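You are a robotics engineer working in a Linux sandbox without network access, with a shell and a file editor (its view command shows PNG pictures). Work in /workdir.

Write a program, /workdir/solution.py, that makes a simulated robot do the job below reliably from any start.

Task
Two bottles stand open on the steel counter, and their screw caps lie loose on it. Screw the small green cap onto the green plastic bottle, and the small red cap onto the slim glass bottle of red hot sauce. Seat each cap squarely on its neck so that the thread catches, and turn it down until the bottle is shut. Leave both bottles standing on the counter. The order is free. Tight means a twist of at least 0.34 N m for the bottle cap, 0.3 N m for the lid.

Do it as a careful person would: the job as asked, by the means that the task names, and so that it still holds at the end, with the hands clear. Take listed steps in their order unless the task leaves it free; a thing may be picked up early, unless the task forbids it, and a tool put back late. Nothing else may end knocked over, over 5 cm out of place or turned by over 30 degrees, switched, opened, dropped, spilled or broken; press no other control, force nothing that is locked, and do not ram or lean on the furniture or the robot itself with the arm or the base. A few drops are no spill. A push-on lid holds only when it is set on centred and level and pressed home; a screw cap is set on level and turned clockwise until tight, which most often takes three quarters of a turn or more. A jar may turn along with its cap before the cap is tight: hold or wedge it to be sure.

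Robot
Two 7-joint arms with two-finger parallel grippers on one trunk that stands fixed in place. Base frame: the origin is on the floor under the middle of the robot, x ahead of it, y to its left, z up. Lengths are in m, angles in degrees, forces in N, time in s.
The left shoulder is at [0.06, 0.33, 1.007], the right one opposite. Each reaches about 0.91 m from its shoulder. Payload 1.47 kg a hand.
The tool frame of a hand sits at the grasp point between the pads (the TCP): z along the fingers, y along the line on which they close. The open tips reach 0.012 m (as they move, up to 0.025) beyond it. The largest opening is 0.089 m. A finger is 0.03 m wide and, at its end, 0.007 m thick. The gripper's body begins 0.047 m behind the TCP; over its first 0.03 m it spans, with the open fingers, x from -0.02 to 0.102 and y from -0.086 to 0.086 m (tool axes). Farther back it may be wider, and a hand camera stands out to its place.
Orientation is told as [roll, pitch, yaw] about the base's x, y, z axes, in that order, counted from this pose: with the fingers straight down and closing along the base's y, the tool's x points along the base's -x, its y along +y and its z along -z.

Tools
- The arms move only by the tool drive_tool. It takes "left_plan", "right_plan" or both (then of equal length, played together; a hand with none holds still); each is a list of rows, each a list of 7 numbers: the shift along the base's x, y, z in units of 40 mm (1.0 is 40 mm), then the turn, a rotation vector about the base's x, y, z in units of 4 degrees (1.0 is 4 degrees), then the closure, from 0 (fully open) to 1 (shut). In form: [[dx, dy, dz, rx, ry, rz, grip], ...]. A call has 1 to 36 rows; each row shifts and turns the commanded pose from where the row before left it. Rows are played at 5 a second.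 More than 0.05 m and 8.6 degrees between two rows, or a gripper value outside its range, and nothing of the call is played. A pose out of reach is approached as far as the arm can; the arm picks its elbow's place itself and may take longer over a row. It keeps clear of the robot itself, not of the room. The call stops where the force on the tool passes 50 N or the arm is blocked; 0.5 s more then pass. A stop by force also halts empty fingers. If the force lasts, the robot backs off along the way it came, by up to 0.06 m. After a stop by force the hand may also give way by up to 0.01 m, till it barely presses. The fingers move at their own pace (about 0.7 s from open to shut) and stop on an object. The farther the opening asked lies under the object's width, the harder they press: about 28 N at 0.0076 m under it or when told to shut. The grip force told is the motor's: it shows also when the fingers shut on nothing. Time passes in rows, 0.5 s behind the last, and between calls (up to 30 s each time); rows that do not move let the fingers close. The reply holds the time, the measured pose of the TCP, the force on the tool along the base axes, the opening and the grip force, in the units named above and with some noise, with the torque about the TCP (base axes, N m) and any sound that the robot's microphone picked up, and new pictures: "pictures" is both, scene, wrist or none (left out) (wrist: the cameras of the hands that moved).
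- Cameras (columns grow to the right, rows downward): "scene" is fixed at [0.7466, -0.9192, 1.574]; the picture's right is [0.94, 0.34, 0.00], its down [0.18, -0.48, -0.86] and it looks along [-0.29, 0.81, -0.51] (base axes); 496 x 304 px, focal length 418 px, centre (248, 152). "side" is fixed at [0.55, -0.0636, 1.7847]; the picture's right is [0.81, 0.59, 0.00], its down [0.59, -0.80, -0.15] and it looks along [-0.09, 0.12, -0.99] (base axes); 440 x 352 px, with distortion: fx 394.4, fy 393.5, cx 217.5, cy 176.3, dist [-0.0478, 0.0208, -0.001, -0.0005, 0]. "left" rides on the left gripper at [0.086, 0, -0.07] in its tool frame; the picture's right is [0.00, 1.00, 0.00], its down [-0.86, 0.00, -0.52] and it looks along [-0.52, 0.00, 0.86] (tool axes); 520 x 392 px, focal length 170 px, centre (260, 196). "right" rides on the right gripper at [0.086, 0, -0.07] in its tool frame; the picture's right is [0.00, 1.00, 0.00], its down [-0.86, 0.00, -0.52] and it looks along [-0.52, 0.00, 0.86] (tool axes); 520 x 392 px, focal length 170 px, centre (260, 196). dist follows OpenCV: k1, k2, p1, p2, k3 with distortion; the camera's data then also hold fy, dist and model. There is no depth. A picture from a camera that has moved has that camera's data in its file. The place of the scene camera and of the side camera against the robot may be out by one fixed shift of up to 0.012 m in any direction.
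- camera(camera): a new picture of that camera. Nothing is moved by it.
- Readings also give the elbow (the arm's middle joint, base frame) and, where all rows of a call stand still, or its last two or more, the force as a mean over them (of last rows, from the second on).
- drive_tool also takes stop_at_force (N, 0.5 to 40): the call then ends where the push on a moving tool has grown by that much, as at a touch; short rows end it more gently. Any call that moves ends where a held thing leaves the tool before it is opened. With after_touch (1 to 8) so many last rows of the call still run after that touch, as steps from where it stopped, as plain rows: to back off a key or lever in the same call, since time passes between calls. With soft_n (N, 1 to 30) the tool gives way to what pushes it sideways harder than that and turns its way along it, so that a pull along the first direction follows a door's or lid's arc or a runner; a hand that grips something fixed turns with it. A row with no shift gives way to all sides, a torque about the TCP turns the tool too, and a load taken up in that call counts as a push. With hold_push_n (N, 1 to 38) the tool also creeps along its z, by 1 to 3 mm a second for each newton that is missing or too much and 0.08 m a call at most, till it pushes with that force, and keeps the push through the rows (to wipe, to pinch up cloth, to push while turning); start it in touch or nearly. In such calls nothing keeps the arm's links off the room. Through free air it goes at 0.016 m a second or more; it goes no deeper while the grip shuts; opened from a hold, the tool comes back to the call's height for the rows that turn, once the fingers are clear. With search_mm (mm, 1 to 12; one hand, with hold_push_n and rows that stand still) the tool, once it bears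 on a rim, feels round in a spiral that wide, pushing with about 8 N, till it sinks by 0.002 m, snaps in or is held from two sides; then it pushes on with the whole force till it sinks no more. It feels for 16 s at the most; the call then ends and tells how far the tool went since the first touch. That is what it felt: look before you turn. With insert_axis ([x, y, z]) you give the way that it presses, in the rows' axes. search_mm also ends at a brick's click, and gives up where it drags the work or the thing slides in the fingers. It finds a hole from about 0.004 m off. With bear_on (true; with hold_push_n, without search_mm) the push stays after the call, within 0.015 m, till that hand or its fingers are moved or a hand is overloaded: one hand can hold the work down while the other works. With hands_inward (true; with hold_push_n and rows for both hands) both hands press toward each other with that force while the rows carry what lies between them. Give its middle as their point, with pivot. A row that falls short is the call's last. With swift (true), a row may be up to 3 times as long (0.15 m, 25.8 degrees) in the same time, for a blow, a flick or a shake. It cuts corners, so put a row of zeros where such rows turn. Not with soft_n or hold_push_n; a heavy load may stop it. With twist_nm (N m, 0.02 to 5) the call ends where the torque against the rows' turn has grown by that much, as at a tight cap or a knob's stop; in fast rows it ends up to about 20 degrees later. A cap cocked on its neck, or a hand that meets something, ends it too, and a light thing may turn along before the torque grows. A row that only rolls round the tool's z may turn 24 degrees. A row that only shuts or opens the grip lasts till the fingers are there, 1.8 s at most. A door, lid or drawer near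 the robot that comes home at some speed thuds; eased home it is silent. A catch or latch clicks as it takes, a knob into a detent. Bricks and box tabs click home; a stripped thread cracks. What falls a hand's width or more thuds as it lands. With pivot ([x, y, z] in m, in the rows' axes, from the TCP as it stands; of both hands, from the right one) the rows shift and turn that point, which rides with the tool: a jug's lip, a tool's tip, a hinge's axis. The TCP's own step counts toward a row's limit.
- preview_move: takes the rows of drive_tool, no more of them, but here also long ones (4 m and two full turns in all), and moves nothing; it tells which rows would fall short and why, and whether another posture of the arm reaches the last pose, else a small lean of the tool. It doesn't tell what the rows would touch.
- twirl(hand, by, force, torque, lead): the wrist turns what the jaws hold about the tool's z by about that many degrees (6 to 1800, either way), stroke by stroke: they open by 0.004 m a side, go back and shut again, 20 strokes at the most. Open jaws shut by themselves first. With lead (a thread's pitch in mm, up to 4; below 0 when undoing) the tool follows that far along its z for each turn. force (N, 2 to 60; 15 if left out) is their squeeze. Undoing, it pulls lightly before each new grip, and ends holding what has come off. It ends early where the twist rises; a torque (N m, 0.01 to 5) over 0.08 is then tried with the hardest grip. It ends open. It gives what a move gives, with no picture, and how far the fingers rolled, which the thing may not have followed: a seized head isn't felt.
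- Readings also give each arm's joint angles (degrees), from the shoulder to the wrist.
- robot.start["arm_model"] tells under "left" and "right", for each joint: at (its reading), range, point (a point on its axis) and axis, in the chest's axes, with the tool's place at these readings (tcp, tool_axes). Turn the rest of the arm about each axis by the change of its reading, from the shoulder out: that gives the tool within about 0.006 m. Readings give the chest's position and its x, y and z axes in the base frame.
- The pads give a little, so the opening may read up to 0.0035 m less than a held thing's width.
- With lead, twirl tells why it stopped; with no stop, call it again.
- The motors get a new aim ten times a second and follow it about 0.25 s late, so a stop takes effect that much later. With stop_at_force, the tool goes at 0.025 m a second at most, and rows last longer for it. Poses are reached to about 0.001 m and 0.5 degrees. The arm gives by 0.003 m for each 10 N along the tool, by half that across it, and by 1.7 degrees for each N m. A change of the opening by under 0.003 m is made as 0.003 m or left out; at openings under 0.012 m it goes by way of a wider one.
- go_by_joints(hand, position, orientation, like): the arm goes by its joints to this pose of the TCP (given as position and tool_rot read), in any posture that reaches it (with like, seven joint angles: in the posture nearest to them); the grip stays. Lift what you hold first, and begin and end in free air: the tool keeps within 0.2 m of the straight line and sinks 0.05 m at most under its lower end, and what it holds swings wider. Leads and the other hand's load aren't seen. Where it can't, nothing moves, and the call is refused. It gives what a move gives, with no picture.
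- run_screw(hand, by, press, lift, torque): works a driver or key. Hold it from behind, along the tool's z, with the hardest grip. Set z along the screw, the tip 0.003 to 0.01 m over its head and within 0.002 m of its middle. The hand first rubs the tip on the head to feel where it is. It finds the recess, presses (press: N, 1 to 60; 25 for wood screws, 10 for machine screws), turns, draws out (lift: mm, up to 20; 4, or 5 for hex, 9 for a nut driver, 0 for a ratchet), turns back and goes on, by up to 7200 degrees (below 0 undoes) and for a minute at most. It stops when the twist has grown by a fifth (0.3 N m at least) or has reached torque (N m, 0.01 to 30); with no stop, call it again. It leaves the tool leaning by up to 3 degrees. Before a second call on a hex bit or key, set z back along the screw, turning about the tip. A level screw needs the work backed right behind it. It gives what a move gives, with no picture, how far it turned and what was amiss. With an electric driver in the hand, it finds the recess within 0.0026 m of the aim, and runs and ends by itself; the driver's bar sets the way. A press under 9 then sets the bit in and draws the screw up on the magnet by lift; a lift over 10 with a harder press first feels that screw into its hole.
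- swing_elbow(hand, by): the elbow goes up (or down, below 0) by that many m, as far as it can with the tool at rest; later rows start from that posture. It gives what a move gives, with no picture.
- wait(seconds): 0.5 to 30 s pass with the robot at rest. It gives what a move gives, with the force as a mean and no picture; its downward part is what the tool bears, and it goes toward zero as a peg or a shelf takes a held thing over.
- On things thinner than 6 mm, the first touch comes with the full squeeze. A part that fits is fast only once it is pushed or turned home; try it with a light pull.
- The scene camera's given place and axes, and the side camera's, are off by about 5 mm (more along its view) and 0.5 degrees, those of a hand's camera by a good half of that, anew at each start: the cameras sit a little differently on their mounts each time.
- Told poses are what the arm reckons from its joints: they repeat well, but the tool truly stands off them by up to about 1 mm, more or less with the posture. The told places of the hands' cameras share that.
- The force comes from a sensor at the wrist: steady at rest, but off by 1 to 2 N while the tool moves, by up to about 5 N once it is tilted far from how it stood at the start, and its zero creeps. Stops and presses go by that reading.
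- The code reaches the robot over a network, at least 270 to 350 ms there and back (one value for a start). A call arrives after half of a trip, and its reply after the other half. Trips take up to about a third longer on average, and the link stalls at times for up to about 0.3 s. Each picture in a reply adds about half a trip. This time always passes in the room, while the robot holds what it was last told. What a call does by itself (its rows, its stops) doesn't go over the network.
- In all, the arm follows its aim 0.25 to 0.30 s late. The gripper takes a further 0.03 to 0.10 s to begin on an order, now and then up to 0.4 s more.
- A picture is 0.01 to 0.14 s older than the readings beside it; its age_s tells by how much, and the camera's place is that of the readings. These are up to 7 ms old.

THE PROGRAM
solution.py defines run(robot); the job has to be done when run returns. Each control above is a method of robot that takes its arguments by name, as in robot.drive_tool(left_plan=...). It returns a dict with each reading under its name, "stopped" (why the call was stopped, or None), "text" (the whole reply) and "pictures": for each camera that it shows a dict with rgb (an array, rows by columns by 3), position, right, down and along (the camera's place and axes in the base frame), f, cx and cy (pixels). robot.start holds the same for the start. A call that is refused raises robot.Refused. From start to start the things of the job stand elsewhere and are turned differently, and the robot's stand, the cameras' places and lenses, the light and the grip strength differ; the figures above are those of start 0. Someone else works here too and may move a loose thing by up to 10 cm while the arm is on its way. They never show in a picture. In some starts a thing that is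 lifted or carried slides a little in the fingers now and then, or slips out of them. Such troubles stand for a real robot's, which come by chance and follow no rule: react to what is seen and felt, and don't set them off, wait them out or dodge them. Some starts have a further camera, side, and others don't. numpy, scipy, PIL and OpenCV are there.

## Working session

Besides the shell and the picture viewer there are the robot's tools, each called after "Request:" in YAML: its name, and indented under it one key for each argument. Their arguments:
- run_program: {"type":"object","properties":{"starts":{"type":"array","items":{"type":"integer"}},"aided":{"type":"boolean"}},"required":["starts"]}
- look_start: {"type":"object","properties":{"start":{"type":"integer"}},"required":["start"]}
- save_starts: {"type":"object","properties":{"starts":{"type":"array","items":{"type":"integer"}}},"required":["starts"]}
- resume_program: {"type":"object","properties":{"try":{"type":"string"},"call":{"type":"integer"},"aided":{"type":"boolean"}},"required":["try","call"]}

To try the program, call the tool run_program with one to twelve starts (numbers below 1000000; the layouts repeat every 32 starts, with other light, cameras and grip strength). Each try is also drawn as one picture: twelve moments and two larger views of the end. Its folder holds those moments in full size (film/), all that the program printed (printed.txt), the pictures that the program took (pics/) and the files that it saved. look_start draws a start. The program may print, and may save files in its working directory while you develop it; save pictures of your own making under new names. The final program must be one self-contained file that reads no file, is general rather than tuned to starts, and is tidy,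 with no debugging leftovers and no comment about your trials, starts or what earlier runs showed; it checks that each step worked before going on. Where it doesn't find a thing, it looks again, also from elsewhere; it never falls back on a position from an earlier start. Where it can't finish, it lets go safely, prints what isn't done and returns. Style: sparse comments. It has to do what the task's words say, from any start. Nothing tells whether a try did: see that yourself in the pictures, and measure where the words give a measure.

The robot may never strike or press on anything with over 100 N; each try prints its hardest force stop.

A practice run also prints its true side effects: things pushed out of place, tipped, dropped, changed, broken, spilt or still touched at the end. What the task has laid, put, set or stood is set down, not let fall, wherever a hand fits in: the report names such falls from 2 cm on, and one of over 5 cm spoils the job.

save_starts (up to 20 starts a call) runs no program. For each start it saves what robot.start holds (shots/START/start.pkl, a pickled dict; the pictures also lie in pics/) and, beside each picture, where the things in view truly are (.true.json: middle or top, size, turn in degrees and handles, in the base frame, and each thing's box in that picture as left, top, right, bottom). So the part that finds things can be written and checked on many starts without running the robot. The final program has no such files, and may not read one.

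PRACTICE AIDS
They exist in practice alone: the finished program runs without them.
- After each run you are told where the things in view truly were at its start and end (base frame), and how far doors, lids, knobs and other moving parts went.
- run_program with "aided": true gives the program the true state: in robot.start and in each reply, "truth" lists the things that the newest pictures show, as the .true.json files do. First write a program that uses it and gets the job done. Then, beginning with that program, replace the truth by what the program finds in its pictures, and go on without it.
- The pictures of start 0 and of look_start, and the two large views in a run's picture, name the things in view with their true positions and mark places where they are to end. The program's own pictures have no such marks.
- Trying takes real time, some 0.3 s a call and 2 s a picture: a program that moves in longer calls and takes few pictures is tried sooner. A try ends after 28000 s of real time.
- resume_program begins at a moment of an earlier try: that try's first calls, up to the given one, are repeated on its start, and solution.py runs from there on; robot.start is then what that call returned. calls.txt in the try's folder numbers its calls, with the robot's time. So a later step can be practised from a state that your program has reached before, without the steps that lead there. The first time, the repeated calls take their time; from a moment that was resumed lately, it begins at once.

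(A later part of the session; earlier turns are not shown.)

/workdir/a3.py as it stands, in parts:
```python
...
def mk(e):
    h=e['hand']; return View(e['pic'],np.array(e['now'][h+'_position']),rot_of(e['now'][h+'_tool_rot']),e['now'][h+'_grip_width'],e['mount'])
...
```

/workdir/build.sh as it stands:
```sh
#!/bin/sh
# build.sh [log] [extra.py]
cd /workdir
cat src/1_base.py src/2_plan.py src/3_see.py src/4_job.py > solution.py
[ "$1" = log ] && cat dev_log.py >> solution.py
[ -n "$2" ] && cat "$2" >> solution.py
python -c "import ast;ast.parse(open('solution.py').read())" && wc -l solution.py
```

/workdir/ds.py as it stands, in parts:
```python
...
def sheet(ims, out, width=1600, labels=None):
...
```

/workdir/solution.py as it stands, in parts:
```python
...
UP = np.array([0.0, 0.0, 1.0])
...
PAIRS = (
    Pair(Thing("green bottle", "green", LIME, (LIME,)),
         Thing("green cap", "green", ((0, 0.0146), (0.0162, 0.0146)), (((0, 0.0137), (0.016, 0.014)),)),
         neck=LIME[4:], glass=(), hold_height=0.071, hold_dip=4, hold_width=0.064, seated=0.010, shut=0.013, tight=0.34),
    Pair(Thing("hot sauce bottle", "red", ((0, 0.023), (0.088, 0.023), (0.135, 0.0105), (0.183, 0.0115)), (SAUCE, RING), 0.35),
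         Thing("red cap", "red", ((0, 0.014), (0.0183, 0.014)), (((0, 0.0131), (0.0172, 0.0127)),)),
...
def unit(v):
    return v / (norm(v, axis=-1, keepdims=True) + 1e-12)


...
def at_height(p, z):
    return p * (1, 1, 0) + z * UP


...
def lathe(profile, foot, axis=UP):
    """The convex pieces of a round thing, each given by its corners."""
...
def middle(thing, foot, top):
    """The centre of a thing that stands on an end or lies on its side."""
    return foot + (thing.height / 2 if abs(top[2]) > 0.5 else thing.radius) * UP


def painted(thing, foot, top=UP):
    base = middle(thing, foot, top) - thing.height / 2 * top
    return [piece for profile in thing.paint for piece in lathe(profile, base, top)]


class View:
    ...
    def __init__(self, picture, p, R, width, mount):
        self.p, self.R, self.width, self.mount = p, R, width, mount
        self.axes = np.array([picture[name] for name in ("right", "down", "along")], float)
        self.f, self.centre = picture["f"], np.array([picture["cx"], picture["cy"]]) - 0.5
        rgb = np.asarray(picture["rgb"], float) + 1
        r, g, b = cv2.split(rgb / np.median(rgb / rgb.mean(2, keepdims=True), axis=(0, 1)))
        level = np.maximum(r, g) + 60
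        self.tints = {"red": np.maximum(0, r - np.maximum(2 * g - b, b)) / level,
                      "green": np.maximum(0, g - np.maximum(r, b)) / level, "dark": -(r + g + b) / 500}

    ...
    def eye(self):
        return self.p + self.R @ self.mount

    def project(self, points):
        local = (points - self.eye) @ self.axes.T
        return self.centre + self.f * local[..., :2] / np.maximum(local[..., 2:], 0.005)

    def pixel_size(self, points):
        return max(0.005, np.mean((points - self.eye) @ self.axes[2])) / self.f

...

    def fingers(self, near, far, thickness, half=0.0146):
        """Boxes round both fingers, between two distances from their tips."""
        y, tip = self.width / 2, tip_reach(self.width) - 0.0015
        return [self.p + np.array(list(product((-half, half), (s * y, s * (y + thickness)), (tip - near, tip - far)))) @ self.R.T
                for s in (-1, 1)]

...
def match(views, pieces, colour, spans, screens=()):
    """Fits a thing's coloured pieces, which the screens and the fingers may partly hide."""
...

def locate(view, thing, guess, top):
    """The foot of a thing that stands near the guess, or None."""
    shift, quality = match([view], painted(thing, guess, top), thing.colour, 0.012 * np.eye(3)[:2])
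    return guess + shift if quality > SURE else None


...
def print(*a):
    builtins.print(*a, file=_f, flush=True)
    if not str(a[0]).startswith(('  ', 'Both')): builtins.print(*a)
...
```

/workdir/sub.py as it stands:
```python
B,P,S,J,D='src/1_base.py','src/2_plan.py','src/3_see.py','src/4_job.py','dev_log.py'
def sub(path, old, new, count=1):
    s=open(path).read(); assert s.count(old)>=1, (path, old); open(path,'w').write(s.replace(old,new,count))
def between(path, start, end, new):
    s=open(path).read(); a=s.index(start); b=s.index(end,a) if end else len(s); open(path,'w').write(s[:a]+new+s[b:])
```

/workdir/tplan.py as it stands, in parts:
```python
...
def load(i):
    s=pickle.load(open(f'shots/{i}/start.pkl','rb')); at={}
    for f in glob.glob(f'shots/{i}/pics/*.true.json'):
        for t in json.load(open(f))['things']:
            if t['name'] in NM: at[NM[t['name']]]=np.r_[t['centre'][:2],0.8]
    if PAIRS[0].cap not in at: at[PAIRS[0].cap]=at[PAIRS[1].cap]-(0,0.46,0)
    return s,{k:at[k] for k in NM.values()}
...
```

Request:
run_program:
  starts: [3]
  aided: true

```text
start 3: the program ran to its end; ended at 595 s after 286 calls; force stops 0; side effects: lime bottle/cap tipped; picture: runs/026_start3/film.png
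truly, at the start (base frame, m): lime juice bottle middle [0.561, -0.007, 0.871], turned 9.0 degrees; hot sauce bottle middle [0.401, -0.089, 0.891], turned 86.0 degrees; lid middle [0.48, 0.23, 0.809], turned 180.0 degrees; bottle cap middle [0.48, -0.23, 0.808], turned 180.0 degrees
truly, at the end (base frame, m): lime juice bottle middle [0.561, -0.007, 0.871], turned 9.0 degrees; hot sauce bottle middle [0.401, -0.089, 0.891], turned 86.0 degrees
truly, parts that move: right counter drawer slides from 0 (shut) to 380 (open) mm: 0 at the start, 0 to 0 on the way, 0 at the end; left press dial turns from 0 (shut) to 240 (open) degrees: 0 at the start, 0 to 0 on the way, 0 at the end; left counter drawer slides from 0 (shut) to 380 (open) mm: 0 at the start, 0 to 0 on the way, 0 at the end
```

```bash
cd /workdir; cat runs/026_start3/dev.txt | cut -c1-260
```

```text
   view 3 call 12 search green bottle q 0.70 [-0.8  0.2  0.5]
   view 3 call 12 search hot sauce bottle q 0.27 [-0.1 -0.5  0.5]
   view 3 call 12 search green cap q 0.00 [-0.4  0.1  0.1]
   view 3 call 12 search red cap q 0.00 [-0.8  0.4  0.1]
  shift 14 green cap right [ 0.4796 -0.2299  0.8   ] [-0. -0. -1.] -120 -33 to [ 0.4796 -0.2799  0.8   ] [0.2588 0.9659 0.    ] -105 55
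   view 4 call 19 locate green cap q 0.76 [-2.2 -0.1 -0.1]
   view 5 call 22 locate green cap q 0.74 [-0.3 -0.1 -0.1]
   lower 24 right 47.0 went 41.1 True
   lower 33 right 44.0 went 38.6 True
  shift 39 red cap left [0.4792 0.2304 0.8   ] [-0. -0. -1.] 90 -33 to [0.4792 0.2054 0.8   ] [-0. -1.  0.] 90 55
   view 6 call 44 locate red cap q 0.80 [ 1.5  0.  -0.1]
   view 7 call 47 locate red cap q 0.77 [ 1.9  0.3 -0.1]
   lower 49 left 47.0 went 40.2 True
   lower 58 left 44.0 went 39.5 True
  true green cap {'name': 'bottle cap', 'centre': [0.477, -0.303, 0.808], 'size': [0.029, 0.029, 0.016], 'yaw': 149.0, 'tilt': 180, 'foot_top_z': [0.8, 0.816]} miss [ -2.6 -23.1   8. ] [-0.2588 -0.9659 -0.    ]
  true red cap {'name': 'lid', 'centre': [0.479, 0.195, 0.814], 'size': [0.028, 0.028, 0.018], 'yaw': -180.0, 'tilt': 90, 'foot_top_z': [0.8, 0.828]} miss [ -0.2 -10.4  14. ] [ 0.  1. -0.]
  shift 84 green cap right [ 0.477 -0.303  0.8  ] [0.2588 0.9659 0.    ] -105.00000000000001 0 to [ 0.477 -0.328  0.8  ] [-0.  0.  1.] -105 55
   view 14 call 89 locate green cap q 0.63 [ 0.8  0.  -0.1]
   view 15 call 92 locate green cap q 0.63 [ 5.3  1.  -0.1]
   lower 94 right 47.0 went 38.8 True
   view 16 call 96 locate green cap q 0.35 [12.3  0.9 -0.1]
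   lower 103 right 44.0 went 30.6 True
  shift 109 red cap left [0.479 0.195 0.8  ] [-0. -1.  0.] 89.99999999999999 0 to [0.479 0.22  0.8  ] [ 0. -0.  1.] 90 55
   view 17 call 114 locate red cap q 0.80 [1.3 0.4 4.8]
   view 18 call 117 locate red cap q 0.72 [1.3 0.4 4.9]
   lower 119 left 47.0 went 40.4 True
   view 19 call 121 locate red cap q 0.64 [1.8 0.1 4.8]
   lower 128 left 44.0 went 39.2 True
  true green cap {'name': 'bottle cap', 'centre': [0.483, -0.315, 0.808], 'size': [0.029, 0.029, 0.016], 'yaw': 139.0, 'tilt': 180, 'foot_top_z': [0.8, 0.816]} miss [ 6. 13.  8.] [ 0. -0. -1.]
  true red cap {'name': 'lid', 'centre': [0.479, 0.225, 0.809], 'size': [0.028, 0.028, 0.018], 'yaw': 179.0, 'tilt': 180, 'foot_top_z': [0.8, 0.818]} miss [-0.  5.  9.] [-0.  0. -1.]
  shift 155 green cap right [ 0.483 -0.315  0.8  ] [ 0. -0. -1.] -105 -33 to [ 0.483 -0.34   0.8  ] [0.2588 0.9659 0.    ] -105 55
   view 26 call 160 locate green cap q 0.74 [-2.2 -0.8 -0.1]
   view 27 call 163 locate green cap q 0.74 [-0.5  0.1 -0.1]
   lower 165 right 47.0 went 39.9 True
   [stop] call 172 t 359.0 drive_tool stopped in row 2 (right hand): the held thing left the tool; the commanded pose is now the measured one
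   lower 174 right 44.0 went 40.0 True
  shift 180 red cap left [0.479 0.225 0.8  ] [-0.  0. -1.] 90 -33 to [0.479 0.2   0.8  ] [-0. -1.  0.] 90 55
   view 28 call 185 locate red cap q 0.77 [-0.7  0.  -0.1]
   view 29 call 188 locate red cap q 0.72 [-0.7 -0.2 -0.1]
   lower 190 left 47.0 went 39.9 True
   [stop] call 196 t 414.1 drive_tool stopped in row 1 (left hand): the held thing left the tool; the commanded pose is now the measured one
   lower 199 left 44.0 went 39.2 True
  true green cap {'name': 'bottle cap', 'centre': [0.51, -0.292, 0.808], 'size': [0.029, 0.029, 0.016], 'yaw': 156.0, 'tilt': 180, 'foot_top_z': [0.8, 0.816]} miss [27. 48.  8.] [0.2588 0.9659 0.    ]
  true red cap {'name': 'lid', 'centre': [0.525, 0.201, 0.814], 'size': [0.028, 0.028, 0.018], 'yaw': 89.0, 'tilt': 90, 'foot_top_z': [0.798, 0.829]} miss [46.  1. 14.] [-0. -1.  0.]
  shift 225 green cap right [ 0.51  -0.292  0.8  ] [0.2588 0.9659 0.    ] -105.00000000000001 0 to [ 0.485 -0.292  0.8  ] [0. 0. 1.] -105 55
   view 36 call 230 locate green cap q 0.64 [ 0.5  0.3 -0.1]
   view 37 call 233 locate green cap q 0.61 [ 5.2  1.  -0.1]
   lower 235 right 47.0 went 39.3 True
   view 38 call 237 locate green cap q 0.34 [12.2  1.6 -0.1]
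   lower 244 right 44.0 went 29.4 True
  shift 250 red cap left [0.525 0.201 0.8  ] [-0. -1.  0.] 89.99999999999999 0 to [0.475 0.201 0.8  ] [-0. -0.  1.] 90 55
   view 39 call 255 locate red cap q 0.51 [ 0.8 -3.2  4.9]
   view 40 call 258 locate red cap q 0.45 [ 1.3 -3.2  4.8]
   lower 260 left 47.0 went 40.5 True
   view 41 call 262 locate red cap q 0.27 None
  trouble the red cap is no longer where it was
  true green cap {'name': 'bottle cap', 'centre': [0.487, -0.285, 0.808], 'size': [0.029, 0.029, 0.016], 'yaw': 156.0, 'tilt': 180, 'foot_top_z': [0.8, 0.816]} miss [2. 7. 8.] [0. 0. 1.]
  true red cap {'name': 'lid', 'centre': [0.525, 0.201, 0.814], 'size': [0.028, 0.028, 0.018], 'yaw': 89.0, 'tilt': 90, 'foot_top_z': [0.798, 0.829]} miss [-3.2  1.3 14. ] [-0. -1.  0.]
```

```bash
cd /workdir && export OMP_NUM_THREADS=1
python - <<'E'
import ds, cv2, numpy as np
from solution import *
from a3 import mk
L=ds.load('026_start3'); ims=[];lab=[]
for cap,idx in (('red cap',(8,9,10,11,12,13,17,18,19,30,31,32,33,34,35,39,40,41)),('green cap',(0,1,2,3,8,9,10,11,12,13,14,15,16,26,27))):
  for i in idx:
    e=L[i]; v=mk(e)
    c=np.array(e['truth'][cap]['centre']); u=v.project(c); r=int(0.03/v.pixel_size(c))
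    im=cv2.getRectSubPix(e['pic']['rgb'],(2*r,2*r),tuple(u)); ims.append(cv2.resize(im,(170,170),interpolation=cv2.INTER_CUBIC)); lab.append(i)
ds.sheet(ims,'v/a.png',1540,lab)
E
```

```text
(no output)
```

View /workdir/v/a.png

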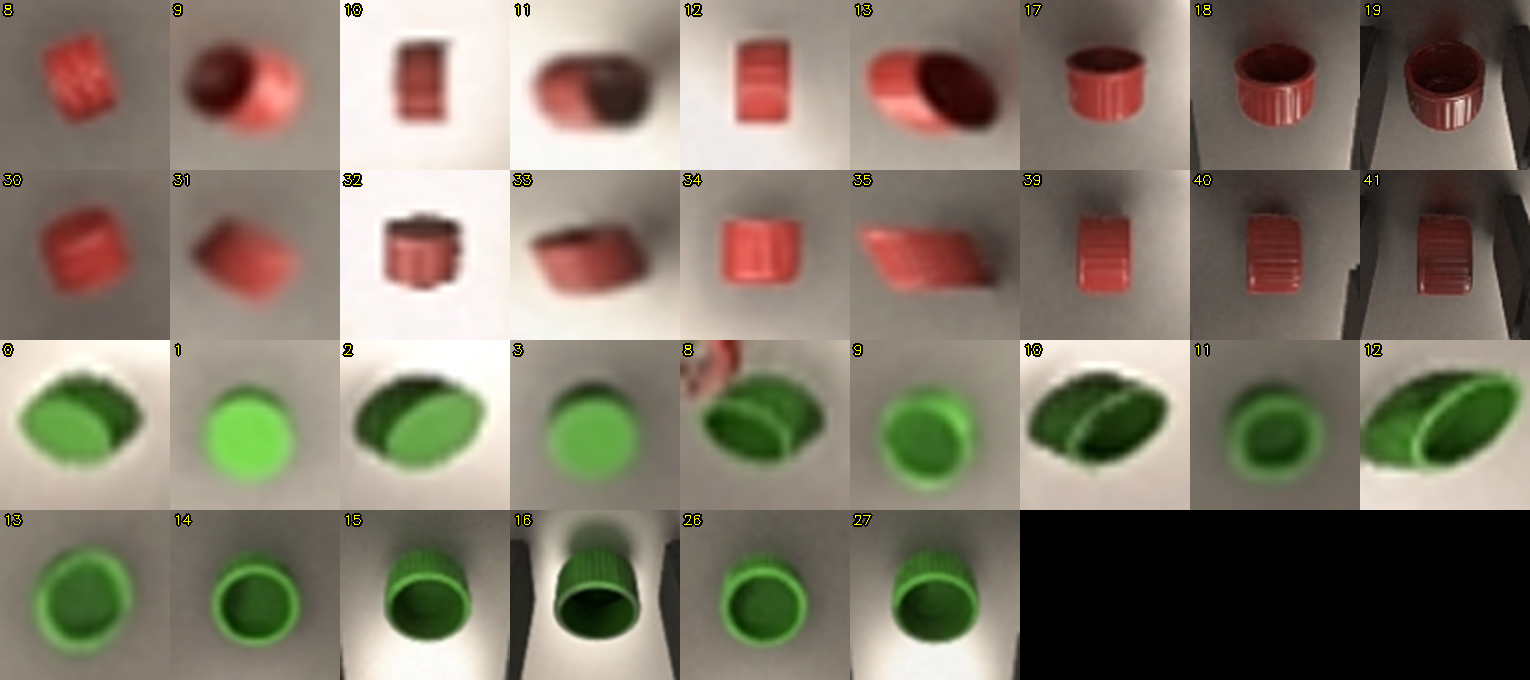

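```bash
cd /workdir && export OMP_NUM_THREADS=1 && python - <<'E'
from sub import *
sub(S,'''        level = np.maximum(r, g) + 60
''','''        self.level = level = np.maximum(r, g) + 60
''')
sub(S,'''def locate(view, thing''','''def fullness(views, cap, centre, end):
    """How colourful the middle of this end of a cap looks beside its edge; a hollow makes it less than 1."""
    total, weights = 0.95 * 0.02, 0.02
    for view in views:
        face = centre + cap.height / 2 * end
        inner, outer = (lathe(((0, r * cap.radius),) * 2, face, end)[0] for r in (0.35, 0.88))
        facing = unit(view.eye - face) @ end
        if facing > 0.2 and view.shows(outer):
            inner, outer = (view.chroma(cap.colour, ring).mean() for ring in (inner, outer))
            weight = (facing * 0.001 / view.pixel_size(face)) ** 2
            total, weights = total + weight * min(1.3, inner / (outer + 1)), weights + weight
    return total / weights


def attitude(views, cap, foot):
    """Where a cap lies, and where its closed end points."""
    tops = [UP] + [np.array([np.cos(a), np.sin(a), 0]) for a in np.radians(range(0, 180, 12))]
    fits = [match(views, painted(cap, foot, top), cap.colour, 0.009 * np.eye(3)[:2]) for top in tops]
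    (shift, _), top = max(zip(fits, tops), key=lambda pair: pair[0][1])
    centre = middle(cap, foot + shift, top)
    return foot + shift, max(top, -top, key=lambda end: fullness(views, cap, centre, end))


def locate(view, thing''')
sub(S,'''    def fingers(self''','''    def chroma(self, colour, points):
        x, y = np.moveaxis(self.project(points), -1, 0)
        return map_coordinates(self.tints[colour] * self.level, [y, x], order=1, mode="nearest")

    def shows(self, points):
        return (np.abs(self.project(points) - self.centre) < self.centre).all()

    def fingers(self''')
E
./build.sh; cat > a5.py <<'E'
import ds, time
from solution import *
from a3 import mk
L=ds.load('026_start3')
for idx in ((0,1,2,3),(8,9,10,11),(20,21,22,23),(30,31,32,33),(42,43,44,45),(4,),(5,),(6,),(7,),(14,),(15,),(16,),(17,),(18,),(19,),(28,),(29,),(39,),(40,),(41,)):
    V=[mk(L[i]) for i in idx]
    for cap in (p.cap for p in PAIRS):
        if len(idx)==1 and L[idx[0]]['uses'][0][1]!=cap.name: continue
        t=L[idx[-1]]['truth'][cap.name]; foot=at_height(np.array(t['centre']),0.8); t0=time.time()
        tops = [UP] + [np.array([np.cos(a), np.sin(a), 0]) for a in np.radians(range(0, 180, 12))]
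        q=[match(V, painted(cap, foot, top), cap.colour, 0.009 * np.eye(3)[:2])[1] for top in tops]
        f,top=attitude(V,cap,foot); c=middle(cap,f,top)
        print(idx,cap.name[:3],t['tilt'],'->',top.round(2),np.round(1000*(f-foot)[:2],1),'q up %.2f side %.2f'%(q[0],max(q[1:])),'full %.2f %.2f'%(fullness(V,cap,c,top),fullness(V,cap,c,-top)),'%.1fs'%((time.time()-t0)/2))
E
python a5.py
```

```text
1161 solution.py
(0, 1, 2, 3) gre 0 -> [0. 0. 1.] [-0.4  0.1] q up 0.69 side 0.60 full 1.28 0.95 0.4s
(0, 1, 2, 3) red 0 -> [0. 0. 1.] [-0.8  0.5] q up 0.69 side 0.63 full 1.28 0.95 0.3s
(8, 9, 10, 11) gre 180 -> [0. 0. 1.] [0.3 0.7] q up 0.68 side 0.57 full 1.05 0.95 0.4s
(8, 9, 10, 11) red 90 -> [0.1  0.99 0.  ] [-0.6  0.7] q up 0.52 side 0.67 full 0.95 0.94 0.4s
(20, 21, 22, 23) gre 180 -> [0. 0. 1.] [-0.1  0.4] q up 0.70 side 0.58 full 1.04 0.95 0.3s
(20, 21, 22, 23) red 180 -> [0. 0. 1.] [-0.4  1. ] q up 0.63 side 0.59 full 1.08 0.95 0.4s
(30, 31, 32, 33) gre 180 -> [0. 0. 1.] [0.3 0.3] q up 0.69 side 0.58 full 1.04 0.95 0.4s
(30, 31, 32, 33) red 90 -> [-0.98 -0.21 -0.  ] [0.  0.8] q up 0.59 side 0.71 full 1.16 1.06 0.3s
(42, 43, 44, 45) gre 180 -> [0. 0. 1.] [-0.5 -0.2] q up 0.68 side 0.59 full 1.07 0.95 0.4s
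(42, 43, 44, 45) red 90 -> [-0.98 -0.21 -0.  ] [0.  0.8] q up 0.59 side 0.71 full 1.18 1.07 0.3s
(4,) gre 0 -> [0. 0. 1.] [-1.  -1.7] q up 0.76 side 0.68 full 1.22 0.95 0.1s
(5,) gre 0 -> [0. 0. 1.] [0. 0.] q up 0.74 side 0.63 full 1.09 0.95 0.2s
(6,) red 0 -> [0. 0. 1.] [-0.  -0.5] q up 0.79 side 0.71 full 1.29 0.95 0.2s
(7,) red 0 -> [0. 0. 1.] [-0.3 -0.7] q up 0.77 side 0.65 full 1.29 0.95 0.2s
(14,) gre 180 -> [-0. -0. -1.] [-0.4 -1.4] q up 0.73 side 0.64 full 0.95 0.69 0.2s
(15,) gre 180 -> [-0. -0. -1.] [0.8 0. ] q up 0.75 side 0.63 full 0.95 0.62 0.2s
(16,) gre 180 -> [-0. -0. -1.] [0.8 0.3] q up 0.68 side 0.47 full 0.95 0.61 0.2s
(17,) red 90 -> [-0.1   0.99  0.  ] [-0.4  0. ] q up 0.67 side 0.79 full 0.95 0.83 0.1s
(18,) red 90 -> [0.1  0.99 0.  ] [-0.4  0.2] q up 0.59 side 0.71 full 0.95 0.75 0.2s
(19,) red 90 -> [-0.1   0.99  0.  ] [0. 0.] q up 0.36 side 0.64 full 0.95 0.81 0.2s
(28,) red 180 -> [-0. -0. -1.] [-0.1  1.8] q up 0.76 side 0.73 full 0.95 0.58 0.1s
(29,) red 180 -> [-0. -0. -1.] [-0.1  1.9] q up 0.67 side 0.62 full 0.95 0.68 0.1s
(39,) red 90 -> [1. 0. 0.] [0.6 0.4] q up 0.54 side 0.80 full 0.95 0.95 0.1s
(40,) red 90 -> [1. 0. 0.] [ 1.  -0.1] q up 0.46 side 0.74 full 0.95 0.95 0.2s
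(41,) red 90 -> [1. 0. 0.] [ 1. -0.] q up 0.39 side 0.73 full 0.95 0.95 0.2s
```

```bash
cd /workdir; ls; cat build.sh; wc -l src/*
```

```text
a1.py
a2.py
a3.py
a4.py
a5.py
ba.pkl
bak
build.sh
crop.py
dev.txt
dev_log.py
ds.py
e1.py
e2.py
ev1.py
ev2.py
ev3.py
ev4.py
ev5.py
ev6.py
ev7.py
ev8.py
evlib.py
exp_lib.py
geo.py
kin.py
mont.py
mounts.pkl
ov.py
pics
prof.py
runs
see0.py
shots
slips.py
solution.py
src
start0
sub.py
summ.py
t1.py
tplan.py
v
x1.py
x2.py
x3.py
x4.py
xhead.py
#!/bin/sh
# build.sh [log] [extra.py]
cd /workdir
cat src/1_base.py src/2_plan.py src/3_see.py src/4_job.py > solution.py
[ "$1" = log ] && cat dev_log.py >> solution.py
[ -n "$2" ] && cat "$2" >> solution.py
python -c "import ast;ast.parse(open('solution.py').read())" && wc -l solution.py
  264 src/1_base.py
  304 src/2_plan.py
  242 src/3_see.py
  351 src/4_job.py
 1161 total
```

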